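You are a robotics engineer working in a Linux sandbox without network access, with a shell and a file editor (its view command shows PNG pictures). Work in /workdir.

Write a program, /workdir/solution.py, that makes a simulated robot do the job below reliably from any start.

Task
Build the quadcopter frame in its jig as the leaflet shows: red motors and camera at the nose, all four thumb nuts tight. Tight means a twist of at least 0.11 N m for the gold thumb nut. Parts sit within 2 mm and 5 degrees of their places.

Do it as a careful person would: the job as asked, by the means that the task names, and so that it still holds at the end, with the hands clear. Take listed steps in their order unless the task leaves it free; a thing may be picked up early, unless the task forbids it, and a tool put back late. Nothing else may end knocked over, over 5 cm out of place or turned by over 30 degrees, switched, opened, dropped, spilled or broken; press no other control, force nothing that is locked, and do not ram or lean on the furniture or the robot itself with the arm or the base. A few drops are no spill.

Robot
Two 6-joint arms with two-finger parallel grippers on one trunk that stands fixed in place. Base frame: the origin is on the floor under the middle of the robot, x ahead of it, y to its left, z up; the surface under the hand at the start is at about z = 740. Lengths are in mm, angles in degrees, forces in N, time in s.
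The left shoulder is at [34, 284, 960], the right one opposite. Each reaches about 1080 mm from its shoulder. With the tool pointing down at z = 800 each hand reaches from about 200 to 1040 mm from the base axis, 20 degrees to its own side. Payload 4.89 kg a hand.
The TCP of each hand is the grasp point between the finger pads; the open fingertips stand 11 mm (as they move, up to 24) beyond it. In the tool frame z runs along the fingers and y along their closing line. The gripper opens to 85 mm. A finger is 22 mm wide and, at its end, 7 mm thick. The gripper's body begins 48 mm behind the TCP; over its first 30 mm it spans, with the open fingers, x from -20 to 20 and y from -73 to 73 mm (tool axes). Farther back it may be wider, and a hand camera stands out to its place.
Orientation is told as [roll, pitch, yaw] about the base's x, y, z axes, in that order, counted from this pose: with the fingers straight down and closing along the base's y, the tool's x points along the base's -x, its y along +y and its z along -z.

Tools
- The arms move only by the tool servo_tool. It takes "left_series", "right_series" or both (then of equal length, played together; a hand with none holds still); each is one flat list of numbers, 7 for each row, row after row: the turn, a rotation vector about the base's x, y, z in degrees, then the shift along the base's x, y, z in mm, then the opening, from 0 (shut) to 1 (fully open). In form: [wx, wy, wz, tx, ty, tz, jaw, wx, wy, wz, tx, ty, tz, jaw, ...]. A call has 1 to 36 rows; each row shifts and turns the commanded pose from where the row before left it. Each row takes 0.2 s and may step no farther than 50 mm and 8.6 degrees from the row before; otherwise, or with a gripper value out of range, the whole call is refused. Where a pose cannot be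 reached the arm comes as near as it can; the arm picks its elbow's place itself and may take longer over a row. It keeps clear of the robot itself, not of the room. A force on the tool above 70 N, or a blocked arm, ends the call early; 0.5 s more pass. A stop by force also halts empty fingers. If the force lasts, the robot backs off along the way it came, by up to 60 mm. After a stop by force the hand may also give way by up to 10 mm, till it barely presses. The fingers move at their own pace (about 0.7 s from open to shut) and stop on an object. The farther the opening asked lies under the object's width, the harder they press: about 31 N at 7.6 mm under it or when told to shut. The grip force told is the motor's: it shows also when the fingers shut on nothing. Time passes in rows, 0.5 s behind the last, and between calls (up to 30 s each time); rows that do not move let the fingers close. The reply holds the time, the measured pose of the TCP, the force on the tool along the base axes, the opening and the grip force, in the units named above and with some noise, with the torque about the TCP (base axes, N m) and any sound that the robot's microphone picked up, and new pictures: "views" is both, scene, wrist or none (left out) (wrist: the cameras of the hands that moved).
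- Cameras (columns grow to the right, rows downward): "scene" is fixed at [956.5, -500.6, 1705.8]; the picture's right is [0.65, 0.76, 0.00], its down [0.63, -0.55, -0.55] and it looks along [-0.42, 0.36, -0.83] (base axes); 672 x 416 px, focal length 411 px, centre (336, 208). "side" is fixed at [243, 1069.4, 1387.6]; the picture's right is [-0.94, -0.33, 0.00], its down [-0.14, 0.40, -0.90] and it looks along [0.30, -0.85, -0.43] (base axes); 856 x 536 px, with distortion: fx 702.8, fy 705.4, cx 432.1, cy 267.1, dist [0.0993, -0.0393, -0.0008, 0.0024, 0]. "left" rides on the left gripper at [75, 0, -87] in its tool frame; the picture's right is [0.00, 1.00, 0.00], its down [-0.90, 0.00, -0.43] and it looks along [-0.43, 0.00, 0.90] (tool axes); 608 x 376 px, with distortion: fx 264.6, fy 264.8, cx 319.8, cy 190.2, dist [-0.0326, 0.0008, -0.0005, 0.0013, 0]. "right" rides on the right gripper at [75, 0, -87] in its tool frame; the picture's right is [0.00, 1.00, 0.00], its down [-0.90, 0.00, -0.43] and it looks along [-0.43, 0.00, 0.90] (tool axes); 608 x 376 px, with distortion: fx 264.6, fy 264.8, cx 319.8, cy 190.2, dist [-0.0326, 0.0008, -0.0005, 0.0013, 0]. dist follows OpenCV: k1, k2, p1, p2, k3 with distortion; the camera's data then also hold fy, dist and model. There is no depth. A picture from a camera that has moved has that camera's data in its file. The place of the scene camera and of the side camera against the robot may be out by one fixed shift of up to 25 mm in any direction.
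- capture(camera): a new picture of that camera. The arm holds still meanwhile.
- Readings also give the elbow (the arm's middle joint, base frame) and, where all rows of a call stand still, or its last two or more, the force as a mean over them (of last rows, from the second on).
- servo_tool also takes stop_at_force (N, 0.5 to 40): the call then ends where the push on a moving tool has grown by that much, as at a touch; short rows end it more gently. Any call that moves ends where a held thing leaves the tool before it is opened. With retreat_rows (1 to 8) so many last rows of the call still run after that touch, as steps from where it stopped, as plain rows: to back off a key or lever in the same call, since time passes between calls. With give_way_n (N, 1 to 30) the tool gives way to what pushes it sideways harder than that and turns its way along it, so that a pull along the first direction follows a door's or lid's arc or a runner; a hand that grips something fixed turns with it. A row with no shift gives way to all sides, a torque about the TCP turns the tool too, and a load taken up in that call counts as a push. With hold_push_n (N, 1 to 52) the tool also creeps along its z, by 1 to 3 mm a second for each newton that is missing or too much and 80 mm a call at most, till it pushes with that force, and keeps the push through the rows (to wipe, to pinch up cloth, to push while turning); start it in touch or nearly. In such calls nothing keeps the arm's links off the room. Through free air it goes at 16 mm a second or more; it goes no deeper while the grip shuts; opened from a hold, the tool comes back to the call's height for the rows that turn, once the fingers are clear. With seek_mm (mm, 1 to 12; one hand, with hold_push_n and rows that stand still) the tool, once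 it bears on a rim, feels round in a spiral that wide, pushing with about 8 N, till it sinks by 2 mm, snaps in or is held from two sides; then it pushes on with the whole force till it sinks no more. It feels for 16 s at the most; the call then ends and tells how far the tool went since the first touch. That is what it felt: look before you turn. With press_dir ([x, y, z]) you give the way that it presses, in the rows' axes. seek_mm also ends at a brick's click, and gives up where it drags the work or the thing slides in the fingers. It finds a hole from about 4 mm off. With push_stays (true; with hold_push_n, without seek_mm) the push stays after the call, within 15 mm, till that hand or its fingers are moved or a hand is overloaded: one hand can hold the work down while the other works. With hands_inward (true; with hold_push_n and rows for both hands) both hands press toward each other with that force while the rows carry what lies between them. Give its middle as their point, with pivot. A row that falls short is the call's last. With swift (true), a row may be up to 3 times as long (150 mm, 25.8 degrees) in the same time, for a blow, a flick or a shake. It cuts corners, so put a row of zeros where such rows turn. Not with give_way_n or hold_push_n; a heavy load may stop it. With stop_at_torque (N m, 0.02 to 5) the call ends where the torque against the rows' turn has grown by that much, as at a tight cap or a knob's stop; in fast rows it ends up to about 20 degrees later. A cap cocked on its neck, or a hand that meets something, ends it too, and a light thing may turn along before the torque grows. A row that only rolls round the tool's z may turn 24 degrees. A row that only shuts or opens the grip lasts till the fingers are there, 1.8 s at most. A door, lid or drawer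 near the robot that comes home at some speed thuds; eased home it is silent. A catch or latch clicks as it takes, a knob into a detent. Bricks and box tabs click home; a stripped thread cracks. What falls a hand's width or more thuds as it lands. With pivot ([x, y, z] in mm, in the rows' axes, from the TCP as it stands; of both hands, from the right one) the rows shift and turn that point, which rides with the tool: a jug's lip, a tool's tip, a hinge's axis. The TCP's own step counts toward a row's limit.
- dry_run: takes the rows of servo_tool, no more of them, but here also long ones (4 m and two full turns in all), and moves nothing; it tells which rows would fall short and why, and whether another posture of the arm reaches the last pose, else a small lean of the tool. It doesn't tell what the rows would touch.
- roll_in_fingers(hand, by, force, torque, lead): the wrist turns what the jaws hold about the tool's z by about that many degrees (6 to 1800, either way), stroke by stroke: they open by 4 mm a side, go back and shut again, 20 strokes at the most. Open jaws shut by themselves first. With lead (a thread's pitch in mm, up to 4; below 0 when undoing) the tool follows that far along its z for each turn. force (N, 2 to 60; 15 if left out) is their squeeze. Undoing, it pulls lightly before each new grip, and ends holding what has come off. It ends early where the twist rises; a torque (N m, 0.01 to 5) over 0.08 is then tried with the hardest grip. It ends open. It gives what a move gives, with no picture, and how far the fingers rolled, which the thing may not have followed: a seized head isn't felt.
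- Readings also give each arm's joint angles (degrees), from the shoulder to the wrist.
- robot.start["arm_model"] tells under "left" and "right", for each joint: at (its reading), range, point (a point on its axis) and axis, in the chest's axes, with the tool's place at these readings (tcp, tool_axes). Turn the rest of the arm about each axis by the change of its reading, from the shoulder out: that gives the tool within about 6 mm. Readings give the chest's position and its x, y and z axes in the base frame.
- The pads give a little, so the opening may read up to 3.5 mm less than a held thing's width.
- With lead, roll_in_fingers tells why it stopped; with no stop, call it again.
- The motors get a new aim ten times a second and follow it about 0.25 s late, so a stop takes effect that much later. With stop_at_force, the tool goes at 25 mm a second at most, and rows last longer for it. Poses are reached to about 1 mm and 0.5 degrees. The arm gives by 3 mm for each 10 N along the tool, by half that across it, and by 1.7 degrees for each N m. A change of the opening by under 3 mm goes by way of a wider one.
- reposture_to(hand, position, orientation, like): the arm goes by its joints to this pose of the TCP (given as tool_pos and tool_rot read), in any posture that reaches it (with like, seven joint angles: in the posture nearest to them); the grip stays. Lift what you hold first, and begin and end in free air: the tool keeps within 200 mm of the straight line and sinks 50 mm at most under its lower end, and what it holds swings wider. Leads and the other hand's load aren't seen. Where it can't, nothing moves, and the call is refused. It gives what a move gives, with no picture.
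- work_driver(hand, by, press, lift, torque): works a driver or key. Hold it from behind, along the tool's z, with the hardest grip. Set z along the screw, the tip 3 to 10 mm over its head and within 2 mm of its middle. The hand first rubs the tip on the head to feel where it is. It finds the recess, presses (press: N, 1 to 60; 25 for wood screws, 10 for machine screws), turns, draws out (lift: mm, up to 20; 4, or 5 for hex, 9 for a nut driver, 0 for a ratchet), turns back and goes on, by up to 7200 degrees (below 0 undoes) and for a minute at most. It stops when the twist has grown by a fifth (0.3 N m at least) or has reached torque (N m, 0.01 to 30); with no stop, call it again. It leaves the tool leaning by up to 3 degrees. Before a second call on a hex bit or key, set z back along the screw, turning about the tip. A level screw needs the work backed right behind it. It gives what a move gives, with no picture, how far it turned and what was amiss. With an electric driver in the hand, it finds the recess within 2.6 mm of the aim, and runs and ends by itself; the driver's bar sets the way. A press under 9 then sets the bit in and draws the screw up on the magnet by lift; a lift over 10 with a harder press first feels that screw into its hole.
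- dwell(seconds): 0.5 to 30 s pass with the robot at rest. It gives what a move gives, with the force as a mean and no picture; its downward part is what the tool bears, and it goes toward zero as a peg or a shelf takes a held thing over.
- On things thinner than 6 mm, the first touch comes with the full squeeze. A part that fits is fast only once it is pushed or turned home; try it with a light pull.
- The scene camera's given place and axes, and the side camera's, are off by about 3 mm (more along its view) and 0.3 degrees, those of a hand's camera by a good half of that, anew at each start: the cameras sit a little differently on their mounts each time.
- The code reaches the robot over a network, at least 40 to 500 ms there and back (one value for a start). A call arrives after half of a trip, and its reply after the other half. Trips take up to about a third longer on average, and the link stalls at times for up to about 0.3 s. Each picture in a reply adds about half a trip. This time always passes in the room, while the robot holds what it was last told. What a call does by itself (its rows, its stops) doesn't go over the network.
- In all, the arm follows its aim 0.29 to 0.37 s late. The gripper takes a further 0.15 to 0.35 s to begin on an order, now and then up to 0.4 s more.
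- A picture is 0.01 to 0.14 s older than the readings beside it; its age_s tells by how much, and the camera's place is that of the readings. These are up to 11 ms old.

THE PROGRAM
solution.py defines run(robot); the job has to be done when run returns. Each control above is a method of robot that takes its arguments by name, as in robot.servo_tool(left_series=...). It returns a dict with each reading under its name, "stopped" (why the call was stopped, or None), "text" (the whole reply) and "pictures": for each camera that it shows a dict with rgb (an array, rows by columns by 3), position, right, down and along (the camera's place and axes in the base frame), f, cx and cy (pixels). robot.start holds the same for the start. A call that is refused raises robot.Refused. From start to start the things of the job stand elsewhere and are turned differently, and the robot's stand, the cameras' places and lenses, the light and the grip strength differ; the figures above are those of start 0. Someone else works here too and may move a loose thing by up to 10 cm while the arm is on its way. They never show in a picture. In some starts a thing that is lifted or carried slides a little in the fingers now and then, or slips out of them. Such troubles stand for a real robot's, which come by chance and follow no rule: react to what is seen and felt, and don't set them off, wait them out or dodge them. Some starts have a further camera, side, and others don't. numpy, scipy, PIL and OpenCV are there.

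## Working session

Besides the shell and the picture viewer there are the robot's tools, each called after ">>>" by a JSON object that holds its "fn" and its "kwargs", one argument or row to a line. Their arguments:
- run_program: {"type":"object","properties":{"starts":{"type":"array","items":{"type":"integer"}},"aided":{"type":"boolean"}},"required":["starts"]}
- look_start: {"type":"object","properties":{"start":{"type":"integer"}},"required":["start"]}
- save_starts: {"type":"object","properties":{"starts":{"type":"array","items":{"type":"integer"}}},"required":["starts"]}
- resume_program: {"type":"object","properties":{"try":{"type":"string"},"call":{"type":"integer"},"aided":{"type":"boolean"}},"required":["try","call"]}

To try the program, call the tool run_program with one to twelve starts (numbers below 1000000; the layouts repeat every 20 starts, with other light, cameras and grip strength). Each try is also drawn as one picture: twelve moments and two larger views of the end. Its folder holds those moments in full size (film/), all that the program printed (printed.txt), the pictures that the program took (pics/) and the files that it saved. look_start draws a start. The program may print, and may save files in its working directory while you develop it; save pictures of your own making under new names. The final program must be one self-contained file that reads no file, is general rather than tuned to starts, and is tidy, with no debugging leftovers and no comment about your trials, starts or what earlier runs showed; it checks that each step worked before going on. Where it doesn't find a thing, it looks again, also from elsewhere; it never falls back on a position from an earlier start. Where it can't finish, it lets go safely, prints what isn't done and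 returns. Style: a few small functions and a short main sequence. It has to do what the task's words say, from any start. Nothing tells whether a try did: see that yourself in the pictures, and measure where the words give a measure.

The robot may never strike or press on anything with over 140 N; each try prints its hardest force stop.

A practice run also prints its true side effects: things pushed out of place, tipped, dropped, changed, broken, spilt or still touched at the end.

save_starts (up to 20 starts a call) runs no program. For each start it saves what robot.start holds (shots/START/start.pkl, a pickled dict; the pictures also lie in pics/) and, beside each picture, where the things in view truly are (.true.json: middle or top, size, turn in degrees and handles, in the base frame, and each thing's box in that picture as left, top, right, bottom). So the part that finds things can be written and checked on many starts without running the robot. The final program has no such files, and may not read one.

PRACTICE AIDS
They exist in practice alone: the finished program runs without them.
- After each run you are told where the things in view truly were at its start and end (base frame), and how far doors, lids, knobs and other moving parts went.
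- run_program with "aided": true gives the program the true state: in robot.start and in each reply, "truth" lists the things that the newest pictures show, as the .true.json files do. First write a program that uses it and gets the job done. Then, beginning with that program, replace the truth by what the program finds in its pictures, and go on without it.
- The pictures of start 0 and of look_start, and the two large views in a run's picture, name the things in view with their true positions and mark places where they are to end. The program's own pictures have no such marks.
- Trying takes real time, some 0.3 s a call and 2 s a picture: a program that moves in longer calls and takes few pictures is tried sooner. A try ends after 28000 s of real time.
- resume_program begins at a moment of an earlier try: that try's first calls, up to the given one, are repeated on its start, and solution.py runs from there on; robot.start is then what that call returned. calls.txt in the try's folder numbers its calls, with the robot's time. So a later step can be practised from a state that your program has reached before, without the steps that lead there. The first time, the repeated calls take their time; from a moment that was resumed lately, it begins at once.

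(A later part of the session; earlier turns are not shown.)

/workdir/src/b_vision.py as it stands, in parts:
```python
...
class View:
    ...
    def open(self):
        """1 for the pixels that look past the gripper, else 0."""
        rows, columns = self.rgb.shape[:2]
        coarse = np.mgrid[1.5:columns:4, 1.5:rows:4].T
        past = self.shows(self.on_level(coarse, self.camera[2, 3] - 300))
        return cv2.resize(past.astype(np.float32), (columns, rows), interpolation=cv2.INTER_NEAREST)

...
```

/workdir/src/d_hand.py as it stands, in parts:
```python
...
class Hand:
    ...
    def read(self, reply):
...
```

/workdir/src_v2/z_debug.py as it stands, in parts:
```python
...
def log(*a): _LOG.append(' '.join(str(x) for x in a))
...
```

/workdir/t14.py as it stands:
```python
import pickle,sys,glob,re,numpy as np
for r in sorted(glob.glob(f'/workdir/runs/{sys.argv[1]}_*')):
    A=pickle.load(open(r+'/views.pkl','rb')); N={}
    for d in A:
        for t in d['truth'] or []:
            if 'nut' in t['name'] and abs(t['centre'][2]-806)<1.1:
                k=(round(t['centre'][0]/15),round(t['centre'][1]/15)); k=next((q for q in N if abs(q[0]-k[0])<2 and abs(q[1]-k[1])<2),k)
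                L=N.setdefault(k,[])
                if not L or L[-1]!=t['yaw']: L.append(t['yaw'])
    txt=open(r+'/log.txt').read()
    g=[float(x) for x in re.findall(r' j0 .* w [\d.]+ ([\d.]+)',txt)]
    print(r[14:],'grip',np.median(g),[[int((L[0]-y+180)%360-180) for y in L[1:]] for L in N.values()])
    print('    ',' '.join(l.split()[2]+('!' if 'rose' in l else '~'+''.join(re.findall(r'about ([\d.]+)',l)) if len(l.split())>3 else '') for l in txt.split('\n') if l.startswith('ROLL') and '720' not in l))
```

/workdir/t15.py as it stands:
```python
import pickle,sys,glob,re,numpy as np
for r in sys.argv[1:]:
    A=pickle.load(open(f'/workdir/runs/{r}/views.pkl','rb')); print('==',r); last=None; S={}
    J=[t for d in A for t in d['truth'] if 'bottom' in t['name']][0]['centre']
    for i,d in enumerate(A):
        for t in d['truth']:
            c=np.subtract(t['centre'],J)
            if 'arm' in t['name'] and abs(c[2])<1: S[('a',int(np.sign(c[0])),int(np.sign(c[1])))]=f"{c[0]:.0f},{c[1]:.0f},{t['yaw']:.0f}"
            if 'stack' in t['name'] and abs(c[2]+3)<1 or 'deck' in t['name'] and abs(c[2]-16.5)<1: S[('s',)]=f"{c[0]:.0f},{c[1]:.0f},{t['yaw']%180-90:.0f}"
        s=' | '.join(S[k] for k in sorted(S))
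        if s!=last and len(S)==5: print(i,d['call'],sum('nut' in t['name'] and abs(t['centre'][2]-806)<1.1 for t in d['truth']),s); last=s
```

>>> {"fn": "run_program", "kwargs": {
  "starts": [2,7,8,9,11,12,14,15,16,17,18,19],
  "aided": true
}}

```text
start 2: the program ran to its end; ended at 2887 s after 944 calls; force stops 0; side effects: none; picture: runs/022_start2/film.png
truly, at the start (base frame, mm): red motor arm middle [500.0, 466.0, 760.0], turned 117.0 degrees; red motor arm middle [551.0, -215.0, 760.0], turned 172.0 degrees; blue motor arm middle [540.0, -137.0, 760.0], turned 176.0 degrees; blue motor arm middle [554.0, 306.0, 760.0], turned 93.0 degrees; flight stack plate middle [797.0, 474.0, 751.0], turned 176.0 degrees; green camera mount middle [817.0, 311.0, 753.0], turned -62.0 degrees; orange tail mount middle [716.0, -170.0, 753.0], turned 58.0 degrees; top deck middle [592.0, -298.0, 756.0], turned -105.0 degrees; gold thumb nut middle [618.0, 363.0, 746.0], turned 157.0 degrees; gold thumb nut middle [701.0, 387.0, 746.0], turned 140.0 degrees; gold thumb nut middle [740.0, -247.0, 746.0], turned 174.0 degrees; gold thumb nut middle [622.0, -400.0, 746.0], turned 125.0 degrees; bottom plate middle [628.0, 40.0, 783.0], turned -90.0 degrees; leaflet middle [916.0, 0.0, 873.0], turned -97.0 degrees; plate rest middle [592.0, -298.0, 747.0], turned -105.0 degrees
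truly, at the end (base frame, mm): red motor arm middle [552.0, 109.0, 783.0], turned 129.0 degrees; red motor arm middle [550.0, -26.0, 783.0], turned -130.0 degrees; blue motor arm middle [706.0, -28.0, 783.0], turned -49.0 degrees; blue motor arm middle [707.0, 105.0, 783.0], turned 49.0 degrees; flight stack plate middle [628.0, 40.0, 780.0], turned 89.0 degrees; green camera mount middle [579.0, 41.0, 784.0], turned -92.0 degrees; orange tail mount middle [678.0, 39.0, 784.0], turned -91.0 degrees; top deck middle [628.0, 40.0, 799.0], turned -92.0 degrees; gold thumb nut middle [590.0, 61.0, 806.0], turned 112.0 degrees; gold thumb nut middle [666.0, 59.0, 806.0], turned 90.0 degrees; gold thumb nut middle [589.0, 21.0, 806.0], turned -174.0 degrees; gold thumb nut middle [665.0, 19.0, 806.0], turned 147.0 degrees; plate rest middle [592.0, -298.0, 747.0], turned -105.0 degrees
Trying again: x.
Trying again: x.
Trying again: the red motor arm is not where it was seen.
Trying again: x.
Trying again: x.
The frame is built and its four thumb nuts are tight.

start 7: the program ran to its end; ended at 2469 s after 813 calls; force stops 0; side effects: none; picture: runs/022_start7/film.png
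truly, at the start (base frame, mm): red motor arm middle [570.0, 53.0, 760.0], turned -4.0 degrees; red motor arm middle [558.0, -421.0, 760.0], turned -9.0 degrees; blue motor arm middle [581.0, -320.0, 760.0], turned -3.0 degrees; blue motor arm middle [502.0, 153.0, 760.0], turned -18.0 degrees; flight stack plate middle [809.0, 208.0, 751.0], turned 65.0 degrees; green camera mount middle [700.0, 120.0, 753.0], turned 85.0 degrees; orange tail mount middle [753.0, -502.0, 753.0], turned -170.0 degrees; top deck middle [531.0, -537.0, 756.0], turned -104.0 degrees; gold thumb nut middle [611.0, 273.0, 746.0], turned 103.0 degrees; gold thumb nut middle [616.0, 113.0, 746.0], turned 168.0 degrees; gold thumb nut middle [747.0, -374.0, 746.0], turned -124.0 degrees; gold thumb nut middle [628.0, -526.0, 746.0], turned -92.0 degrees; bottom plate middle [578.0, -160.0, 783.0], turned -90.0 degrees; plate rest middle [531.0, -537.0, 747.0], turned -104.0 degrees
truly, at the end (base frame, mm): red motor arm middle [501.0, -92.0, 783.0], turned 129.0 degrees; red motor arm middle [499.0, -226.0, 783.0], turned -131.0 degrees; blue motor arm middle [656.0, -227.0, 783.0], turned -48.0 degrees; blue motor arm middle [656.0, -94.0, 783.0], turned 49.0 degrees; flight stack plate middle [577.0, -160.0, 780.0], turned 89.0 degrees; green camera mount middle [529.0, -159.0, 784.0], turned -91.0 degrees; orange tail mount middle [628.0, -161.0, 784.0], turned -91.0 degrees; top deck middle [577.0, -160.0, 799.0], turned -91.0 degrees; gold thumb nut middle [616.0, -141.0, 806.0], turned 52.0 degrees; gold thumb nut middle [540.0, -139.0, 806.0], turned 120.0 degrees; gold thumb nut middle [539.0, -179.0, 806.0], turned -129.0 degrees; gold thumb nut middle [615.0, -181.0, 806.0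], turned -87.0 degrees; plate rest middle [531.0, -537.0, 747.0], turned -104.0 degrees
Trying again: the left hand was stopped: stopped in row 22 (left hand): the held thing left the tool; the commanded pose is now the measured one.
Trying again: the left hand was stopped: stopped in row 17 (left hand): the held thing left the tool; the commanded pose is now the measured one.
Trying again: x.
The frame is built and its four thumb nuts are tight.

start 8: the program ran to its end; ended at 693 s after 310 calls; force stops 0; side effects: air arm1 on the floor; picture: runs/022_start8/film.png
truly, at the start (base frame, mm): red motor arm middle [709.0, 93.0, 760.0], turned -162.0 degrees; red motor arm middle [652.0, -392.0, 760.0], turned 10.0 degrees; blue motor arm middle [687.0, -304.0, 760.0], turned -15.0 degrees; blue motor arm middle [641.0, 198.0, 760.0], turned -21.0 degrees; flight stack plate middle [625.0, 308.0, 751.0], turned 105.0 degrees; green camera mount middle [739.0, 308.0, 753.0], turned 162.0 degrees; orange tail mount middle [1030.0, -378.0, 753.0], turned -64.0 degrees; top deck middle [758.0, -496.0, 756.0], turned -109.0 degrees; gold thumb nut middle [774.0, 225.0, 746.0], turned 36.0 degrees; gold thumb nut middle [892.0, 115.0, 746.0], turned -106.0 degrees; gold thumb nut middle [970.0, -392.0, 746.0], turned 7.0 degrees; gold thumb nut middle [796.0, -423.0, 746.0], turned 79.0 degrees; bottom plate middle [728.0, -110.0, 783.0], turned -90.0 degrees; plate rest middle [758.0, -496.0, 747.0], turned -109.0 degrees
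truly, at the end (base frame, mm): red motor arm middle [650.0, -42.0, 783.0], turned 130.0 degrees; red motor arm middle [485.0, -400.0, 20.0], turned 142.0 degrees; blue motor arm middle [687.0, -304.0, 760.0], turned -15.0 degrees; blue motor arm middle [806.0, -43.0, 783.0], turned 50.0 degrees; flight stack plate middle [625.0, 308.0, 751.0], turned 105.0 degrees; green camera mount middle [739.0, 308.0, 753.0], turned 162.0 degrees; orange tail mount middle [1030.0, -378.0, 753.0], turned -64.0 degrees; top deck middle [758.0, -496.0, 756.0], turned -109.0 degrees; gold thumb nut middle [774.0, 225.0, 746.0], turned 36.0 degrees; gold thumb nut middle [892.0, 115.0, 746.0], turned -106.0 degrees; gold thumb nut middle [970.0, -392.0, 746.0], turned 7.0 degrees; gold thumb nut middle [796.0, -423.0, 746.0], turned 79.0 degrees
Trying again: the left hand was stopped: stopped in row 15 (left hand): the held thing left the tool; the commanded pose is now the measured one.
Trying again: the red motor arm was not gripped as meant.
Trying again: x.
Stopped: no loose red motor arm was found.
Not done: fit red motor arm, fit blue motor arm, fit flight stack, fit camera mount, fit tail mount, fit top deck, fit thumb nut, fit thumb nut, fit thumb nut, fit thumb nut, straighten top deck, straighten blue motor arm, straighten red motor arm, straighten blue motor arm, straighten red motor arm, tighten thumb nut, tighten thumb nut, tighten thumb nut, tighten thumb nut, straighten top deck, straighten blue motor arm, straighten red motor arm, straighten blue motor arm, straighten red motor arm

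start 9: the program ran to its end; ended at 3893 s after 1429 calls; force stops 0; side effects: none; picture: runs/022_start9/film.png
truly, at the start (base frame, mm): red motor arm middle [660.0, 40.0, 760.0], turned -12.0 degrees; red motor arm middle [736.0, -437.0, 760.0], turned 2.0 degrees; blue motor arm middle [751.0, -361.0, 760.0], turned 12.0 degrees; blue motor arm middle [780.0, 111.0, 760.0], turned 99.0 degrees; flight stack plate middle [839.0, 288.0, 751.0], turned -24.0 degrees; green camera mount middle [707.0, 272.0, 753.0], turned -52.0 degrees; orange tail mount middle [967.0, -546.0, 753.0], turned -36.0 degrees; top deck middle [715.0, -527.0, 756.0], turned -58.0 degrees; gold thumb nut middle [838.0, 198.0, 746.0], turned -12.0 degrees; gold thumb nut middle [857.0, 111.0, 746.0], turned -162.0 degrees; gold thumb nut middle [944.0, -357.0, 746.0], turned 118.0 degrees; gold thumb nut middle [864.0, -528.0, 746.0], turned -74.0 degrees; bottom plate middle [728.0, -160.0, 783.0], turned -90.0 degrees; plate rest middle [715.0, -527.0, 747.0], turned -58.0 degrees
truly, at the end (base frame, mm): red motor arm middle [652.0, -90.0, 783.0], turned 128.0 degrees; red motor arm middle [648.0, -225.0, 783.0], turned -131.0 degrees; blue motor arm middle [805.0, -229.0, 783.0], turned -50.0 degrees; blue motor arm middle [807.0, -95.0, 783.0], turned 49.0 degrees; flight stack plate middle [728.0, -160.0, 780.0], turned -92.0 degrees; green camera mount middle [679.0, -158.0, 784.0], turned 88.0 degrees; orange tail mount middle [778.0, -162.0, 784.0], turned -92.0 degrees; top deck middle [728.0, -160.0, 799.0], turned -92.0 degrees; gold thumb nut middle [767.0, -141.0, 806.0], turned -65.0 degrees; gold thumb nut middle [691.0, -139.0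, 806.0], turned 117.0 degrees; gold thumb nut middle [765.0, -181.0, 806.0], turned -176.0 degrees; gold thumb nut middle [689.0, -179.0, 806.0], turned -166.0 degrees
Trying again: the left hand was stopped: stopped in row 6 (left hand): the held thing left the tool; the commanded pose is now the measured one.
Trying again: the red motor arm is not where it was seen.
Trying again: x.
Trying again: the left hand was stopped: stopped in row 28 (left hand): the held thing left the tool; the commanded pose is now the measured one.
Trying again: x.
A part fell: the left hand was stopped: stopped in row 12 (left hand): the held thing left the tool; the commanded pose is now the measured one.
Trying again: x.
Trying again: x.
A part fell: the right hand was stopped: stopped in row 9 (right hand): the held thing left the tool; the commanded pose is now the measured one.
Trying again: the right hand was stopped: stopped in row 12 (right hand): the held thing left the tool; the commanded pose is now the measured one.
solution.py:1331: UserWarning: Gimbal lock detected. Setting third angle to zero since it is not possible to uniquely determine all angles.
  pick(bench, hand, part, grip)
Trying again: a thumb nut did not go down to the deck.
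The frame is built and its four thumb nuts are tight.

start 11: the program ran to its end; ended at 3012 s after 1123 calls; force stops 0; side effects: none; picture: runs/022_start11/film.png
truly, at the start (base frame, mm): red motor arm middle [588.0, 180.0, 760.0], turned -148.0 degrees; red motor arm middle [652.0, -295.0, 760.0], turned -5.0 degrees; blue motor arm middle [640.0, -209.0, 760.0], turned 1.0 degrees; blue motor arm middle [606.0, 286.0, 760.0], turned 6.0 degrees; flight stack plate middle [585.0, 385.0, 751.0], turned -143.0 degrees; green camera mount middle [744.0, 360.0, 753.0], turned -128.0 degrees; orange tail mount middle [826.0, -206.0, 753.0], turned -117.0 degrees; top deck middle [715.0, -398.0, 756.0], turned -73.0 degrees; gold thumb nut middle [859.0, 440.0, 746.0], turned 89.0 degrees; gold thumb nut middle [817.0, 165.0, 746.0], turned 100.0 degrees; gold thumb nut middle [766.0, -312.0, 746.0], turned -68.0 degrees; gold thumb nut middle [639.0, -489.0, 746.0], turned 132.0 degrees; bottom plate middle [678.0, -10.0, 783.0], turned -90.0 degrees; plate rest middle [715.0, -398.0, 747.0], turned -73.0 degrees
truly, at the end (base frame, mm): red motor arm middle [602.0, 59.0, 783.0], turned 129.0 degrees; red motor arm middle [600.0, -77.0, 783.0], turned -131.0 degrees; blue motor arm middle [757.0, -77.0, 783.0], turned -48.0 degrees; blue motor arm middle [757.0, 57.0, 783.0], turned 50.0 degrees; flight stack plate middle [678.0, -10.0, 780.0], turned -91.0 degrees; green camera mount middle [630.0, -10.0, 784.0], turned -91.0 degrees; orange tail mount middle [728.0, -11.0, 784.0], turned -91.0 degrees; top deck middle [678.0, -10.0, 799.0], turned -91.0 degrees; gold thumb nut middle [641.0, 11.0, 806.0], turned 25.0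 degrees; gold thumb nut middle [716.0, 10.0, 806.0], turned -16.0 degrees; gold thumb nut middle [640.0, -29.0, 806.0], turned -88.0 degrees; gold thumb nut middle [716.0, -30.0, 806.0], turned 80.0 degrees
Trying again: x.
Trying again: x.
Trying again: x.
Trying again: x.
Trying again: x.
solution.py:1331: UserWarning: Gimbal lock detected. Setting third angle to zero since it is not possible to uniquely determine all angles.
  pick(bench, hand, part, grip)
Trying again: the left hand was stopped: stopped in row 11 (left hand): the held thing left the tool; the commanded pose is now the measured one.
The frame is built and its four thumb nuts are tight.

start 12: the program ran to its end; ended at 2335 s after 847 calls; force stops 0; side effects: none; picture: runs/022_start12/film.png
truly, at the start (base frame, mm): red motor arm middle [595.0, 73.0, 760.0], turned -115.0 degrees; red motor arm middle [519.0, -447.0, 760.0], turned 168.0 degrees; blue motor arm middle [537.0, -355.0, 760.0], turned 2.0 degrees; blue motor arm middle [550.0, 217.0, 760.0], turned 38.0 degrees; flight stack plate middle [466.0, 73.0, 751.0], turned -165.0 degrees; green camera mount middle [826.0, 36.0, 753.0], turned -155.0 degrees; orange tail mount middle [731.0, -344.0, 753.0], turned -67.0 degrees; top deck middle [536.0, -535.0, 756.0], turned -96.0 degrees; gold thumb nut middle [752.0, 33.0, 746.0], turned 55.0 degrees; gold thumb nut middle [686.0, 194.0, 746.0], turned -143.0 degrees; gold thumb nut middle [682.0, -540.0, 746.0], turned -106.0 degrees; gold thumb nut middle [665.0, -434.0, 746.0], turned 128.0 degrees; bottom plate middle [578.0, -160.0, 783.0], turned -90.0 degrees; plate rest middle [536.0, -535.0, 747.0], turned -96.0 degrees; leaflet middle [916.0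, -227.0, 873.0], turned -85.0 degrees
truly, at the end (base frame, mm): red motor arm middle [501.0, -91.0, 783.0], turned 130.0 degrees; red motor arm middle [499.0, -226.0, 783.0], turned -130.0 degrees; blue motor arm middle [655.0, -228.0, 783.0], turned -50.0 degrees; blue motor arm middle [657.0, -94.0, 783.0], turned 49.0 degrees; flight stack plate middle [578.0, -160.0, 780.0], turned -92.0 degrees; green camera mount middle [529.0, -158.0, 784.0], turned -92.0 degrees; orange tail mount middle [628.0, -162.0, 784.0], turned -92.0 degrees; top deck middle [578.0, -160.0, 799.0], turned -92.0 degrees; gold thumb nut middle [541.0, -139.0, 806.0], turned -3.0 degrees; gold thumb nut middle [617.0, -141.0, 806.0], turned 168.0 degrees; gold thumb nut middle [539.0, -179.0, 806.0], turned -93.0 degrees; gold thumb nut middle [615.0, -181.0, 806.0], turned 126.0 degrees; plate rest middle [536.0, -535.0, 747.0], turned -96.0 degrees
Trying again: the red motor arm did not slide down to its seat.
Trying again: the left hand was stopped: stopped in row 20 (left hand): the held thing left the tool; the commanded pose is now the measured one.
Trying again: x.
Trying again: the right hand was stopped: stopped in row 11 (right hand): the held thing left the tool; the commanded pose is now the measured one.
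Trying again: the right hand was stopped: stopped in row 7 (right hand): the held thing left the tool; the commanded pose is now the measured one.
Trying again: the camera mount has slid in the fingers.
Trying again: the camera mount is not where it was seen.
The frame is built and its four thumb nuts are tight.

start 14: the program ran to its end; ended at 2272 s after 845 calls; force stops 0; side effects: none; picture: runs/022_start14/film.png
truly, at the start (base frame, mm): red motor arm middle [825.0, 214.0, 760.0], turned 101.0 degrees; red motor arm middle [747.0, -578.0, 760.0], turned 9.0 degrees; blue motor arm middle [542.0, -396.0, 760.0], turned -108.0 degrees; blue motor arm middle [506.0, 178.0, 760.0], turned 71.0 degrees; flight stack plate middle [670.0, 236.0, 751.0], turned -157.0 degrees; green camera mount middle [557.0, 56.0, 753.0], turned -153.0 degrees; orange tail mount middle [700.0, -491.0, 753.0], turned -122.0 degrees; top deck middle [560.0, -553.0, 756.0], turned -90.0 degrees; gold thumb nut middle [746.0, 167.0, 746.0], turned 175.0 degrees; gold thumb nut middle [585.0, 153.0, 746.0], turned 81.0 degrees; gold thumb nut middle [670.0, -424.0, 746.0], turned 24.0 degrees; gold thumb nut middle [785.0, -515.0, 746.0], turned 73.0 degrees; bottom plate middle [628.0, -160.0, 783.0], turned -90.0 degrees; leaflet middle [893.0, -123.0, 873.0], turned -86.0 degrees; plate rest middle [560.0, -553.0, 747.0], turned -90.0 degrees
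truly, at the end (base frame, mm): red motor arm middle [552.0, -90.0, 783.0], turned 128.0 degrees; red motor arm middle [548.0, -225.0, 783.0], turned -132.0 degrees; blue motor arm middle [706.0, -228.0, 783.0], turned -49.0 degrees; blue motor arm middle [707.0, -95.0, 783.0], turned 49.0 degrees; flight stack plate middle [628.0, -160.0, 780.0], turned -92.0 degrees; green camera mount middle [579.0, -159.0, 784.0], turned -92.0 degrees; orange tail mount middle [678.0, -162.0, 784.0], turned -92.0 degrees; top deck middle [628.0, -160.0, 799.0], turned -92.0 degrees; gold thumb nut middle [667.0, -141.0, 806.0], turned 135.0 degrees; gold thumb nut middle [591.0, -139.0, 806.0], turned 48.0 degrees; gold thumb nut middle [665.0, -181.0, 806.0], turned 19.0 degrees; gold thumb nut middle [589.0, -179.0, 806.0], turned 83.0 degrees; plate rest middle [560.0, -553.0, 747.0], turned -90.0 degrees
Trying again: x.
Trying again: the fingers met something beside the red motor arm.
Trying again: x.
Trying again: the tail mount is not where it was seen.
Trying again: x.
The frame is built and its four thumb nuts are tight.

start 15: the program ran to its end; ended at 485 s after 237 calls; force stops 0; side effects: none; picture: runs/022_start15/film.png
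truly, at the start (base frame, mm): red motor arm middle [715.0, 202.0, 760.0], turned 6.0 degrees; red motor arm middle [536.0, -300.0, 760.0], turned 6.0 degrees; blue motor arm middle [704.0, -255.0, 760.0], turned -10.0 degrees; blue motor arm middle [531.0, 172.0, 760.0], turned 5.0 degrees; flight stack plate middle [705.0, 448.0, 751.0], turned -49.0 degrees; green camera mount middle [565.0, 340.0, 753.0], turned -11.0 degrees; orange tail mount middle [845.0, -469.0, 753.0], turned 154.0 degrees; top deck middle [570.0, -399.0, 756.0], turned -78.0 degrees; gold thumb nut middle [700.0, 304.0, 746.0], turned -27.0 degrees; gold thumb nut middle [715.0, 256.0, 746.0], turned -81.0 degrees; gold thumb nut middle [771.0, -343.0, 746.0], turned 21.0 degrees; gold thumb nut middle [741.0, -383.0, 746.0], turned 44.0 degrees; bottom plate middle [628.0, -10.0, 783.0], turned -90.0 degrees; leaflet middle [924.0, 41.0, 873.0], turned -96.0 degrees; plate rest middle [570.0, -399.0, 747.0], turned -78.0 degrees; pen pot middle [1053.0, 400.0, 789.0], turned -90.0 degrees
truly, at the end (base frame, mm): red motor arm middle [549.0, 57.0, 783.0], turned 131.0 degrees; red motor arm middle [550.0, -77.0, 783.0], turned -130.0 degrees; blue motor arm middle [706.0, -78.0, 783.0], turned -50.0 degrees; blue motor arm middle [707.0, 57.0, 783.0], turned 50.0 degrees; flight stack plate middle [614.0, 477.0, 751.0], turned 15.0 degrees; green camera mount middle [565.0, 340.0, 753.0], turned -11.0 degrees; orange tail mount middle [845.0, -469.0, 753.0], turned 154.0 degrees; top deck middle [570.0, -399.0, 756.0], turned -78.0 degrees; gold thumb nut middle [700.0, 304.0, 746.0], turned -27.0 degrees; gold thumb nut middle [715.0, 256.0, 746.0], turned -81.0 degrees; gold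 thumb nut middle [771.0, -343.0, 746.0], turned 21.0 degrees; gold thumb nut middle [741.0, -383.0, 746.0], turned 44.0 degrees; plate rest middle [570.0, -399.0, 747.0], turned -78.0 degrees
Trying again: x.
Trying again: x.
Stopped: no loose flight stack was found.
Not done: fit flight stack, fit camera mount, fit tail mount, fit top deck, fit thumb nut, fit thumb nut, fit thumb nut, fit thumb nut, straighten top deck, straighten blue motor arm, straighten red motor arm, straighten blue motor arm, straighten red motor arm, tighten thumb nut, tighten thumb nut, tighten thumb nut, tighten thumb nut, straighten top deck, straighten blue motor arm, straighten red motor arm, straighten blue motor arm, straighten red motor arm

start 16: the program ran to its end; ended at 1982 s after 677 calls; force stops 0; side effects: none; picture: runs/022_start16/film.png
truly, at the start (base frame, mm): red motor arm middle [540.0, 173.0, 760.0], turned 26.0 degrees; red motor arm middle [670.0, -445.0, 760.0], turned 3.0 degrees; blue motor arm middle [635.0, -245.0, 760.0], turned 31.0 degrees; blue motor arm middle [675.0, 447.0, 760.0], turned -179.0 degrees; flight stack plate middle [533.0, 322.0, 751.0], turned 65.0 degrees; green camera mount middle [829.0, 385.0, 753.0], turned -99.0 degrees; orange tail mount middle [760.0, -244.0, 753.0], turned -165.0 degrees; top deck middle [591.0, -347.0, 756.0], turned -87.0 degrees; gold thumb nut middle [727.0, 269.0, 746.0], turned 45.0 degrees; gold thumb nut middle [776.0, 168.0, 746.0], turned -165.0 degrees; gold thumb nut middle [883.0, -345.0, 746.0], turned 106.0 degrees; gold thumb nut middle [776.0, -333.0, 746.0], turned 32.0 degrees; bottom plate middle [628.0, -10.0, 783.0], turned -90.0 degrees; plate rest middle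 [591.0, -347.0, 747.0], turned -87.0 degrees
truly, at the end (base frame, mm): red motor arm middle [550.0, 58.0, 783.0], turned 130.0 degrees; red motor arm middle [550.0, -77.0, 783.0], turned -130.0 degrees; blue motor arm middle [706.0, -77.0, 783.0], turned -49.0 degrees; blue motor arm middle [706.0, 56.0, 783.0], turned 50.0 degrees; flight stack plate middle [628.0, -10.0, 780.0], turned 89.0 degrees; green camera mount middle [580.0, -9.0, 784.0], turned -91.0 degrees; orange tail mount middle [678.0, -10.0, 784.0], turned -91.0 degrees; top deck middle [628.0, -10.0, 800.0], turned -91.0 degrees; gold thumb nut middle [666.0, 10.0, 806.0], turned 123.0 degrees; gold thumb nut middle [615.0, 37.0, 757.0], turned -80.0 degrees; gold thumb nut middle [590.0, -29.0, 806.0], turned -169.0 degrees; gold thumb nut middle [666.0, -30.0, 806.0], turned 140.0 degrees; plate rest middle [591.0, -347.0, 747.0], turned -87.0 degrees
Trying again: x.
Trying again: x.
Trying again: x.
Trying again: x.
Trying again: x.
Trying again: x.
solution.py:1331: UserWarning: Gimbal lock detected. Setting third angle to zero since it is not possible to uniquely determine all angles.
  pick(bench, hand, part, grip)
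Trying again: x.
Stopped: the thumb nut lies where no hand can grip it.
Not done: fit thumb nut, straighten top deck, straighten blue motor arm, straighten red motor arm, straighten blue motor arm, straighten red motor arm, tighten thumb nut, tighten thumb nut, tighten thumb nut, tighten thumb nut, straighten top deck, straighten blue motor arm, straighten red motor arm, straighten blue motor arm, straighten red motor arm

start 17: the program ran to its end; ended at 234 s after 131 calls; force stops 0; side effects: air arm3 on the floor; picture: runs/022_start17/film.png
truly, at the start (base frame, mm): red motor arm middle [758.0, 186.0, 760.0], turned 8.0 degrees; red motor arm middle [587.0, -408.0, 760.0], turned 62.0 degrees; blue motor arm middle [625.0, -266.0, 760.0], turned 26.0 degrees; blue motor arm middle [604.0, 233.0, 760.0], turned -53.0 degrees; flight stack plate middle [887.0, 377.0, 751.0], turned -10.0 degrees; green camera mount middle [623.0, 366.0, 753.0], turned 38.0 degrees; orange tail mount middle [849.0, -386.0, 753.0], turned 106.0 degrees; top deck middle [698.0, -422.0, 756.0], turned -90.0 degrees; gold thumb nut middle [694.0, 383.0, 746.0], turned 24.0 degrees; gold thumb nut middle [891.0, 235.0, 746.0], turned 149.0 degrees; gold thumb nut middle [768.0, -275.0, 746.0], turned 156.0 degrees; gold thumb nut middle [849.0, -309.0, 746.0], turned 36.0 degrees; bottom plate middle [728.0, -60.0, 783.0], turned -90.0 degrees; plate rest middle [698.0, -422.0, 747.0], turned -90.0 degrees
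truly, at the end (base frame, mm): red motor arm middle [650.0, 8.0, 783.0], turned 130.0 degrees; red motor arm middle [587.0, -408.0, 760.0], turned 62.0 degrees; blue motor arm middle [625.0, -266.0, 760.0], turned 26.0 degrees; blue motor arm middle [552.0, 242.0, 13.0], turned -171.0 degrees; flight stack plate middle [887.0, 377.0, 751.0], turned -10.0 degrees; green camera mount middle [623.0, 366.0, 753.0], turned 38.0 degrees; orange tail mount middle [849.0, -386.0, 753.0], turned 106.0 degrees; top deck middle [698.0, -422.0, 756.0], turned -90.0 degrees; gold thumb nut middle [694.0, 383.0, 746.0], turned 24.0 degrees; gold thumb nut middle [891.0, 235.0, 746.0], turned 149.0 degrees; gold thumb nut middle [768.0, -275.0, 746.0], turned 156.0 degrees; gold thumb nut middle [849.0, -309.0, 746.0], turned 36.0 degrees; plate rest middle [698.0, -422.0, 747.0], turned -90.0 degrees
Trying again: x.
Stopped: no loose blue motor arm was found.
Not done: fit blue motor arm, fit red motor arm, fit blue motor arm, fit flight stack, fit camera mount, fit tail mount, fit top deck, fit thumb nut, fit thumb nut, fit thumb nut, fit thumb nut, straighten top deck, straighten blue motor arm, straighten red motor arm, straighten blue motor arm, straighten red motor arm, tighten thumb nut, tighten thumb nut, tighten thumb nut, tighten thumb nut, straighten top deck, straighten blue motor arm, straighten red motor arm, straighten blue motor arm, straighten red motor arm

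start 18: the program ran to its end; ended at 2355 s after 781 calls; force stops 0; side effects: none; picture: runs/022_start18/film.png
truly, at the start (base frame, mm): red motor arm middle [507.0, 194.0, 760.0], turned 1.0 degrees; red motor arm middle [545.0, -335.0, 760.0], turned -3.0 degrees; blue motor arm middle [495.0, -246.0, 760.0], turned -29.0 degrees; blue motor arm middle [630.0, 292.0, 760.0], turned 10.0 degrees; flight stack plate middle [462.0, 329.0, 751.0], turned -68.0 degrees; green camera mount middle [640.0, 160.0, 753.0], turned 57.0 degrees; orange tail mount middle [800.0, -462.0, 753.0], turned -107.0 degrees; top deck middle [584.0, -462.0, 756.0], turned -111.0 degrees; gold thumb nut middle [871.0, 271.0, 746.0], turned 153.0 degrees; gold thumb nut middle [833.0, 235.0, 746.0], turned -74.0 degrees; gold thumb nut middle [891.0, -307.0, 746.0], turned 138.0 degrees; gold thumb nut middle [644.0, -294.0, 746.0], turned -46.0 degrees; bottom plate middle [578.0, -60.0, 783.0], turned -90.0 degrees; plate rest middle [584.0, -462.0, 747.0], turned -111.0 degrees
truly, at the end (base frame, mm): red motor arm middle [500.0, 7.0, 783.0], turned 130.0 degrees; red motor arm middle [500.0, -128.0, 783.0], turned -130.0 degrees; blue motor arm middle [657.0, -126.0, 783.0], turned -48.0 degrees; blue motor arm middle [656.0, 6.0, 783.0], turned 50.0 degrees; flight stack plate middle [578.0, -60.0, 780.0], turned -90.0 degrees; green camera mount middle [529.0, -60.0, 784.0], turned 90.0 degrees; orange tail mount middle [628.0, -61.0, 784.0], turned -90.0 degrees; top deck middle [578.0, -61.0, 799.0], turned -90.0 degrees; gold thumb nut middle [616.0, -41.0, 806.0], turned 87.0 degrees; gold thumb nut middle [540.0, -40.0, 806.0],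 turned -104.0 degrees; gold thumb nut middle [540.0, -80.0, 806.0], turned 8.0 degrees; gold thumb nut middle [616.0, -81.0, 806.0], turned -54.0 degrees; plate rest middle [584.0, -462.0, 747.0], turned -111.0 degrees
Trying again: x.
Trying again: x.
Trying again: x.
The frame is built and its four thumb nuts are tight.

start 19: the program ran to its end; ended at 2040 s after 743 calls; force stops 0; side effects: none; picture: runs/022_start19/film.png
truly, at the start (base frame, mm): red motor arm middle [608.0, 189.0, 760.0], turned -166.0 degrees; red motor arm middle [621.0, -291.0, 760.0], turned -6.0 degrees; blue motor arm middle [622.0, -212.0, 760.0], turned 1.0 degrees; blue motor arm middle [653.0, 265.0, 760.0], turned 0.0 degrees; flight stack plate middle [578.0, 352.0, 751.0], turned 166.0 degrees; green camera mount middle [863.0, 372.0, 753.0], turned 2.0 degrees; orange tail mount middle [778.0, -465.0, 753.0], turned -129.0 degrees; top deck middle [574.0, -386.0, 756.0], turned -109.0 degrees; gold thumb nut middle [969.0, 205.0, 746.0], turned -112.0 degrees; gold thumb nut middle [840.0, 305.0, 746.0], turned -58.0 degrees; gold thumb nut middle [752.0, -229.0, 746.0], turned -2.0 degrees; gold thumb nut middle [704.0, -434.0, 746.0], turned 93.0 degrees; plate rest middle [574.0, -386.0, 747.0], turned -109.0 degrees; bottom plate middle [678.0, -10.0, 783.0], turned -90.0 degrees
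truly, at the end (base frame, mm): red motor arm middle [601.0, 58.0, 783.0], turned 130.0 degrees; red motor arm middle [598.0, -76.0, 783.0], turned -131.0 degrees; blue motor arm middle [756.0, -77.0, 783.0], turned -48.0 degrees; blue motor arm middle [757.0, 56.0, 783.0], turned 49.0 degrees; flight stack plate middle [677.0, -10.0, 780.0], turned 89.0 degrees; green camera mount middle [629.0, -10.0, 784.0], turned -91.0 degrees; orange tail mount middle [727.0, -11.0, 784.0], turned -91.0 degrees; top deck middle [678.0, -10.0, 799.0], turned -91.0 degrees; gold thumb nut middle [640.0, 10.0, 806.0], turned 154.0 degrees; gold thumb nut middle [716.0, 9.0, 806.0], turned -94.0 degrees; gold thumb nut middle [639.0, -30.0, 806.0], turned 5.0 degrees; gold thumb nut middle [715.0, -31.0, 806.0], turned 99.0 degrees; plate rest middle [574.0, -386.0, 747.0], turned -109.0 degrees
Trying again: x.
Trying again: x.
The frame is built and its four thumb nuts are tight.
```

```bash
cd /workdir && cat > sm.py <<'E'
import glob,sys,re
for r in sorted(glob.glob(f'/workdir/runs/{sys.argv[1]}_*'),key=lambda r:int(r.split('start')[1])):
    if len(sys.argv)>2 and r.split('start')[1] not in sys.argv[2:]: continue
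    out=[];v=0
    for l in open(r+'/log.txt'):
        l=l.strip(); n=[float(x) for x in re.findall(r'-?\d+\.?\d*(?:e[-+]\d+)?',l)]
        if ' view ' in l and l[0]=='#': v=int(n[1])
        elif l.startswith('DROP'): out.append(f"\n   v{v} {l.split('[')[0]}({n[0]:.0f},{n[1]:.0f})")
        elif l.startswith('TROUBLE') and len(l)>10: out.append(f"\n   v{v} T:"+('slipped out' if 'left the tool' in l else l[8:90]))
        elif l.startswith('STOPPED') or 'Error' in l: out.append(f"\n   v{v} "+l[:150])
        elif l.startswith('STRAY'): out.append(f"[v{v} s{n[-1]} z{n[5]-740:.0f} r{n[6]:.0f},{n[7]:.0f}]")
        elif l.startswith('GRIP') and (n[-2]>0 or abs(n[3])+abs(n[4])>1): out.append(f"{l.split()[2][:5]} w{n[-3]:.0f} lean{n[-2]:.0f} room{n[-1]}")
        elif l.startswith('SET DOWN'): out.append(f"down{n[-1]:.0f}")
        elif l.startswith('TWIST'): out.append('TW'+str([int(x) for x in n]))
    print('==',r[14:],' '.join(open(r+'/calls.txt').readlines()[-1].split()[:2]),' '.join(out))
E
python3 sm.py 022
```

```text
== 022_start2 944 2886.7 
   v22 DROP tilted red motor arm (-135,416) [v27 s0.91 z-0 r-0,-0] down0 [v33 s0.91 z-1 r-1,-1] 
   v45 DROP level red motor arm (-74,-188) [v50 s0.9 z17 r-10,4] motor w33 lean11 room2.9 down0 [v56 s0.9 z-0 r-1,-0] 
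   v57 T:the red motor arm is not where it was seen [v62 s0.93 z-0 r-1,-0] 
   v74 DROP tilted flight stack (109,307) [v79 s0.9 z-0 r-0,0] 
   v86 DROP tilted camera mount (105,218) [v91 s0.63 z8 r-170,-86] [v96 s0.63 z8 r-172,-86] [v101 s0.64 z8 r179,-84] [v106 s0.64 z8 r-180,-85] [v111 s0.63 z8 r-167,-87] [v116 s0.69 z7 r158,-89] mount w54 lean31 room18.5 down1 [v122 s0.94 z-0 r-0,0] TW[11, 25, 0] TW[22, 16, -6] TW[18, 17, 4] TW[-9, 30, -2]
== 022_start7 813 2468.7 
   v23 T:slipped out [v28 s0.85 z18 r91,1] motor w33 lean31 room0.9 down2 [v34 s0.93 z-0 r0,-1] 
   v42 T:slipped out [v47 s0.85 z8 r93,-5] motor w33 lean33 room10.5 down0 [v53 s0.92 z-0 r-0,-0] down0 [v69 s0.92 z-0 r-0,-1] 
   v96 DROP tilted thumb nut (38,-309) [v101 s1.0 z0 r0,0] TW[6, 49, -8] TW[40, 42, -16] TW[16, -9, 8] TW[25, 41, -10]
== 022_start8 310 693.2 
   v23 T:slipped out [v28 s0.87 z-1 r1,-0] 
   v40 T:the red motor arm was not gripped as meant [v45 s0.92 z-1 r-0,-1] 
   v47 DROP tilted red motor arm (-90,-231) [v52 s0.31 z11 r126,-4] [v57 s0.27 z8 r42,-10] [v62 s0.23 z32 r114,3] [v66 s0.32 z21 r120,-0] [v72 s0.28 z21 r82,-0] [v78 s0.28 z10 r66,-8] [v87 s0.37 z13 r69,-12] [v92 s0.33 z12 r65,-18] [v98 s0.32 z33 r125,8] [v104 s0.34 z7 r125,-9] 
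   v104 STOPPED no loose red motor arm was found
== 022_start9 1429 3892.8 
   v22 T:slipped out [v27 s0.94 z-1 r0,-1] 
   v28 T:the red motor arm is not where it was seen [v33 s0.92 z-1 r0,-1] 
   v40 DROP tilted blue motor arm (-15,216) [v45 s0.77 z7 r-93,-5] motor w33 lean33 room35.9 down0 [v52 s0.92 z-1 r-0,-1] 
   v70 T:slipped out [v75 s0.83 z5 r-11,-0] stack w40 lean11 room10.2 down0 [v81 s0.87 z0 r0,-0] 
   v88 DROP level camera mount (-29,181) [v93 s0.66 z6 r-6,-88] [v98 s0.63 z8 r-176,-87] [v103 s0.61 z6 r-20,-88] [v108 s0.67 z6 r-14,-87] [v113 s0.64 z7 r177,-89] [v118 s0.58 z7 r165,-89] [v123 s0.67 z8 r166,-88] [v128 s0.68 z8 r-51,-87] [v133 s0.65 z7 r177,-89] [v138 s0.7 z7 r-15,-88] mount w54 lean13 room43.9 down15 [v144 s0.85 z-0 r0,-1] mount w54 lean15 room11.8 down0 [v150 s0.85 z-0 r0,-0] 
   v157 DROP level tail mount (55,-113) [v162 s0.94 z-1 r0,0] 
   v178 DROP tilted thumb nut (58,-291) [v183 s0.8 z7 r-89,-11] nut w15 lean14 room29.9 down15 [v189 s0.97 z-0 r-1,-0] 
   v192 T:slipped out [v197 s0.85 z6 r-78,-82] nut w15 lean7 room22.3 down30 [v203 s0.98 z12 r180,0] nut w15 lean15 room32.0 down105 [v209 s0.89 z7 r-92,55] nut w15 lean5 room21.2 down30 [v215 s1.0 z-0 r-0,-0] 
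   v227 T:a thumb nut did not go down to the deck down0 [v232 s0.35 z2 r82,-28] [v236 s0.21 z43 r-95,-0] [v240 s0.21 z42 r104,0] [v244 s0.19 z41 r-54,13] [v248 s0.22 z53 r125,1] [v252 s0.2 z41 r107,-33] [v256 s0.0 z37 r0,0] [v260 s0.02 z39 r-2,2] [v264 s0.28 z51 r137,41] [v268 s0.07 z28 r69,26] [v272 s0.22 z43 r-82,-31] [v276 s0.35 z47 r-89,-31] [v280 s0.24 z39 r99,-1] [v284 s0.06 z55 r170,2] [v288 s0.23 z46 r4,78] [v292 s0.04 z39 r-8,-7] [v296 s0.03 z46 r3,-88] [v300 s0.06 z36 r-11,14] [v305 s0.99 z0 r0,0] TW[20, 23, 2] TW[28, 40, -2] TW[11, 17, 2] TW[32, 9, 0]
== 022_start11 1123 3012.2 
   v27 DROP tilted blue motor arm (-42,231) [v32 s0.82 z5 r-94,-6] motor w33 lean34 room22.6 down0 [v39 s0.92 z-1 r-1,-0] 
   v56 DROP level flight stack (-30,131) [v61 s0.84 z0 r0,-0] 
   v68 DROP level camera mount (-6,109) [v73 s0.73 z7 r84,-89] mount w54 lean30 room12.2 down0 [v79 s0.91 z-0 r0,0] 
   v86 DROP level tail mount (103,-121) [v91 s0.93 z-1 r-0,0] 
   v103 DROP level thumb nut (5,-211) [v108 s0.88 z7 r-92,-33] nut w15 lean4 room55.5 down30 [v114 s0.16 z40 r70,24] [v118 s0.2 z36 r-108,-0] [v122 s0.21 z32 r-108,-0] [v126 s0.21 z27 r71,24] [v130 s0.1 z53 r178,-2] [v134 s0.23 z30 r-107,0] [v138 s0.09 z41 r-66,-31] [v142 s0.22 z31 r-109,0] [v146 s0.27 z41 r-31,-52] [v150 s0.0 z37 r0,0] [v154 s0.31 z43 r58,-64] [v158 s0.27 z40 r114,-55] [v162 s0.19 z82 r147,88] [v166 s0.1 z29 r-72,1] [v170 s0.29 z45 r-87,5] [v174 s0.31 z49 r60,-52] [v178 s0.36 z40 r-108,-62] [v182 s0.31 z43 r-113,-26] [v186 s0.41 z49 r84,-31] [v190 s0.06 z31 r131,-50] [v194 s0.34 z0 r-77,-26] [v198 s0.0 z30 r0,0] [v202 s0.0 z30 r0,0] [v207 s1.0 z0 r0,-0] 
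   v218 T:slipped out [v223 s1.0 z0 r0,-0] TW[14, 31, -2] TW[20, 32, -6] TW[8, 33, 8] TW[24, 36, -10]
== 022_start12 847 2334.7 
   v24 T:the red motor arm did not slide down to its seat down0 [v29 s0.94 z-0 r0,-1] 
   v32 T:slipped out [v37 s0.87 z0 r0,-1] 
   v44 DROP tilted blue motor arm (-16,301) [v50 s0.9 z0 r0,-0] 
   v58 T:slipped out [v63 s0.91 z-0 r0,-1] 
   v70 T:slipped out [v75 s0.93 z0 r-0,-0] 
   v88 T:the camera mount has slid in the fingers down0 [v93 s0.91 z-0 r0,-0] 
   v94 T:the camera mount is not where it was seen [v99 s0.94 z-0 r0,-0] TW[40, 42, -6] TW[35, 22, 6] TW[24, 23, 16] TW[56, 51, 0]
== 022_start14 845 2271.7 [v32 s0.92 z-1 r0,-1] 
   v39 DROP tilted red motor arm (69,-352) [v44 s0.93 z-0 r-0,-0] 
   v45 T:the fingers met something beside the red motor arm [v50 s0.92 z-0 r0,-1] down0 [v56 s0.92 z-0 r-0,-0] [v68 s0.92 z-0 r-0,-1] 
   v80 DROP tilted camera mount (-75,200) [v85 s0.91 z-0 r-0,-0] 
   v91 T:the tail mount is not where it was seen [v96 s0.96 z-0 r-0,-0] 
   v108 DROP level thumb nut (41,-152) [v113 s0.29 z40 r66,22] [v117 s0.34 z45 r-112,-0] [v121 s0.98 z0 r-1,-0] TW[13, 41, 8] TW[32, 33, -12] TW[33, 26, -8] TW[18, 24, 12]
== 022_start15 237 485.0 
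   v27 DROP tilted blue motor arm (-79,160) [v32 s0.85 z-1 r-1,-1] 
   v49 DROP tilted flight stack (57,401) 
   v66 STOPPED no loose flight stack was found
== 022_start16 677 1981.8 
   v22 DROP level red motor arm (-77,81) [v27 s0.86 z21 r0,5] motor w33 lean5 room3.6 down0 [v33 s0.92 z-1 r0,-1] 
   v40 DROP level blue motor arm (72,104) [v45 s0.91 z25 r-1,11] motor w33 lean11 room15.2 down0 [v51 s0.93 z-1 r1,-1] 
   v68 DROP level flight stack (-11,37) [v73 s0.9 z10 r0,-0] 
   v90 DROP level top deck (-18,-158) [v95 s0.95 z-0 r-0,0] 
   v102 DROP level thumb nut (56,-76) [v107 s0.87 z8 r-99,68] nut w15 lean20 room2.7 down15 [v113 s0.98 z-0 r-0,0] nut w15 lean15 room3.7 down0 [v123 s0.98 z0 r-0,-1] 
   v129 DROP tilted thumb nut (64,168) [v134 s0.87 z7 r93,32] nut w15 lean3 room0.9 down30 [v140 s1.0 z0 r-0,-0] 
   v146 DROP level thumb nut (-37,20) [v151 s0.79 z18 r100,-66] 
   v151 STOPPED the thumb nut lies where no hand can grip it
== 022_start17 131 233.7 
   v27 DROP tilted blue motor arm (-74,224) 
   v44 STOPPED no loose blue motor arm was found
== 022_start18 781 2355.1 
   v42 DROP tilted flight stack (-83,241) [v47 s0.87 z0 r1,0] 
   v54 DROP level camera mount (-28,24) [v59 s0.7 z19 r179,-84] mount w54 lean21 room1.7 down15 [v65 s0.83 z0 r-0,-1] 
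   v77 DROP level top deck (3,-173) [v82 s0.95 z-0 r-0,0] nut w15 lean15 room2.0 down0 [v97 s1.0 z0 r-1,-0] TW[6, 29, 10] TW[-4, 12, 4] TW[13, 10, 8] TW[52, 44, -12]
== 022_start19 743 2040.2 
   v22 DROP level red motor arm (-71,139) [v27 s0.88 z1 r-3,-4] motor w33 lean5 room11.1 down0 [v33 s0.92 z-0 r-0,-0] 
   v79 DROP level thumb nut (-28,-36) [v84 s0.96 z10 r-0,0] nut w15 lean15 room24.1 down0 [v98 s1.0 z-0 r0,-0] TW[6, 12, 0] TW[32, 54, -16] TW[42, 31, -2] TW[59, 51, -10]
```

```bash
cd /workdir && python3 - <<'E'
import re
s=open('t14.py').read().replace("if not L or L[-1]!=t['yaw']","if not L or abs(L[-1]-t['yaw'])>2.5"); open('t14.py','w').write(s)
E
python3 t14.py 022 | grep -v '^ *$' | cut -c1-170; python3 t15.py 022_start2 022_start18 | cut -c1-90 | grep -E '^==|^[0-9]+ [0-9]+ 4'; grep -B9 -m1 TWIST runs/022_start18/log.txt | sed 's/  */ /g' | cut -c1-170 | head -6
```

```text
022_start11 grip 22.7 [[-149, -152], [-165], [-158], [-159]]
     0.07 0.07 0.07 0.07 0.07 0.07 0.07 0.07 0.07 0.07 0.07 0.07 0.07! 0.15 0.135 0.125! 0.07! 0.15 0.135! 0.07! 0.15 0.135! 0.07! 0.15 0.135!
022_start12 grip 41.7 [[-155, -145], [-156, -145], [-150, -141], [-160, -152]]
     0.07 0.07 0.07 0.07 0.07 0.07 0.07 0.07 0.07 0.07 0.07 0.07 0.07! 0.15! 0.07! 0.15! 0.07! 0.15! 0.07! 0.15!
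022_start14 grip 30.8 [[-155], [-168, -165], [-151], [-153]]
     0.07 0.07 0.07 0.07 0.07 0.07 0.07 0.07 0.07 0.07 0.07 0.07 0.07! 0.15 0.135! 0.07! 0.15 0.135! 0.07! 0.15! 0.07! 0.15!
022_start15 grip 29.8 []
022_start16 grip 30.7 [[], [], []]
     0.07 0.07 0.07 0.07 0.07 0.07 0.07 0.07 0.07
022_start17 grip 33.9 []
022_start18 grip 30.8 [[-158], [-158], [-146], [-164]]
     0.07 0.07 0.07 0.07 0.07 0.07 0.07 0.07 0.07 0.07 0.07 0.07 0.07! 0.15! 0.07! 0.15! 0.07! 0.15 0.135! 0.07! 0.15!
022_start19 grip 25.8 [[-157], [-166, -162], [-160], [-162]]
     0.07 0.07 0.07 0.07 0.07 0.07 0.07 0.07 0.07 0.07 0.07 0.07 0.07! 0.15! 0.07! 0.15! 0.07! 0.15! 0.07! 0.15!
022_start2 grip 26.8 [[-149], [-168], [-162], [-157]]
     0.07 0.07 0.07 0.07 0.07 0.07 0.07 0.07 0.07 0.07 0.07 0.07 0.07! 0.15 0.135 0.125! 0.07! 0.15 0.135! 0.07! 0.15 0.135! 0.07! 0.15~0.14 0.135 0.125!
022_start7 grip 24.8 [[-152], [-157], [-156], [-154]]
     0.07 0.07 0.07 0.07 0.07 0.07 0.07 0.07 0.07 0.07 0.07 0.07 0.07! 0.15 0.135! 0.07! 0.15 0.135! 0.07! 0.15 0.135! 0.07! 0.15 0.135!
022_start8 grip 33.8 []
022_start9 grip 38.8 [[-156, -153], [-3, 0, -73, -70], [-167, -162], [-167, -162]]
     0.07 0.07 0.07 0.07 0.07 0.07! 0.07 0.07 0.07 0.07 0.07 0.07! 0.07 0.07 0.07 0.07! 0.15! 0.07! 0.15! 0.07! 0.15! 0.07! 0.15!
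== 022_start2
154 628 4 -78,-67,-129 | -78,67,131 | 78,-67,-49 | 78,67,49 | 0,1,0
156 640 4 -78,-67,-129 | -78,67,131 | 77,-68,-50 | 78,67,49 | 0,1,-1
159 655 4 -78,-67,-129 | -78,67,131 | 77,-68,-50 | 78,67,50 | 0,1,-1
161 667 4 -78,-67,-129 | -76,68,130 | 77,-68,-50 | 78,67,50 | 0,0,-1
164 685 4 -79,-66,-131 | -75,70,128 | 77,-69,-50 | 80,65,48 | 0,0,-2
166 701 4 -79,-66,-131 | -75,70,128 | 77,-68,-50 | 80,65,48 | 0,0,-2
168 716 4 -78,-67,-130 | -76,69,129 | 78,-67,-49 | 79,66,49 | 0,0,-1
171 742 4 -77,-67,-129 | -77,68,129 | 79,-67,-48 | 79,67,50 | 0,0,-1
172 751 4 -77,-67,-129 | -77,68,129 | 79,-66,-48 | 78,67,50 | 0,0,-1
174 763 4 -79,-66,-130 | -76,69,128 | 77,-68,-49 | 79,65,49 | 0,0,-2
176 775 4 -77,-68,-129 | -77,68,129 | 79,-67,-49 | 79,66,50 | 0,0,-1
178 788 4 -77,-68,-129 | -78,68,130 | 79,-66,-48 | 78,67,50 | -1,0,0
182 806 4 -78,-67,-130 | -77,69,129 | 78,-67,-49 | 78,66,49 | -1,0,-1
185 823 4 -78,-67,-130 | -77,69,129 | 78,-67,-49 | 78,66,50 | -1,0,-1
188 840 4 -78,-67,-130 | -77,69,129 | 78,-68,-49 | 79,65,49 | -1,0,-1
191 859 4 -78,-66,-130 | -76,69,129 | 78,-68,-49 | 79,65,49 | 0,0,-2
== 022_start18
110 491 4 -78,-67,-130 | -77,67,130 | 78,-68,-50 | 78,67,49 | 0,0,0
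114 508 4 -78,-67,-130 | -77,67,130 | 78,-68,-50 | 79,67,50 | 0,0,0
119 535 4 -80,-65,-132 | -76,70,128 | 77,-68,-49 | 80,64,48 | 0,0,-2
123 567 4 -80,-65,-132 | -76,70,128 | 78,-68,-49 | 80,65,48 | 0,0,-2
125 582 4 -80,-65,-132 | -76,69,129 | 78,-68,-49 | 80,65,48 | 0,-1,-2
126 592 4 -79,-66,-131 | -77,69,129 | 78,-67,-49 | 79,65,49 | 0,0,-1
127 601 4 -79,-66,-131 | -77,69,129 | 78,-67,-48 | 79,66,49 | 0,0,-1
129 613 4 -80,-65,-132 | -76,70,128 | 77,-68,-49 | 80,65,48 | 0,0,-2
131 625 4 -78,-68,-130 | -78,67,130 | 80,-66,-47 | 78,67,50 | 0,-1,0
136 646 4 -78,-68,-130 | -78,67,130 | 80,-66,-48 | 78,66,50 | 0,-1,0
145 696 4 -78,-68,-130 | -78,67,130 | 79,-66,-48 | 78,66,50 | 0,-1,0
SEEN [ 0.04 0.25 -0. -0. 0. 0. ] 0.93
 #639 2126.5 l servo n6 d[-0.21 0.15 -5. ] j26 {'stop_at_force': 4} -> [616.7, -40.6, 827.9] [0.2, 0.1, 61.1] F [0.6, -0.9, -0.1] M [-0.01, 0.02, 0.01] w 25.5 0.1 
 #640 2135.0 l servo n1 d[0. 0. 0.] j0 -> [616.3, -40.5, 828.3] [-0.4, -0.3, 61.1] F [-0.9, 1.9, 0.7] M [0.05, 0.02, -0.03] w 14.7 30.8 
 #641 2137.2 l servo n6 d[0. 0. 0.] j0 -> [616.5, -40.5, 828.3] [-0.2, -0.2, 55.1] F [-2.0, 1.0, 0.9] M [0.04, 0.07, 0.08] w 14.6 31.0 
 #642 2150.0 l servo n4 d[0. 0. 0.] j0 -> [616.5, -40.6, 828.3] [-0.1, -0.2, 51.3] F [-0.7, 0.5, -0.3] M [-0.02, -0.01, 0.15] w 14.6 31.1 
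 #643 2162.5 l servo n1 d[0. 0. 0.] j25 -> [616.5, -40.6, 828.3] [-0.1, -0.2, 51.1] F [-0.5, -0.1, -0.1] M [-0.01, 0.03, -0.03] w 24.6 0.0 
```

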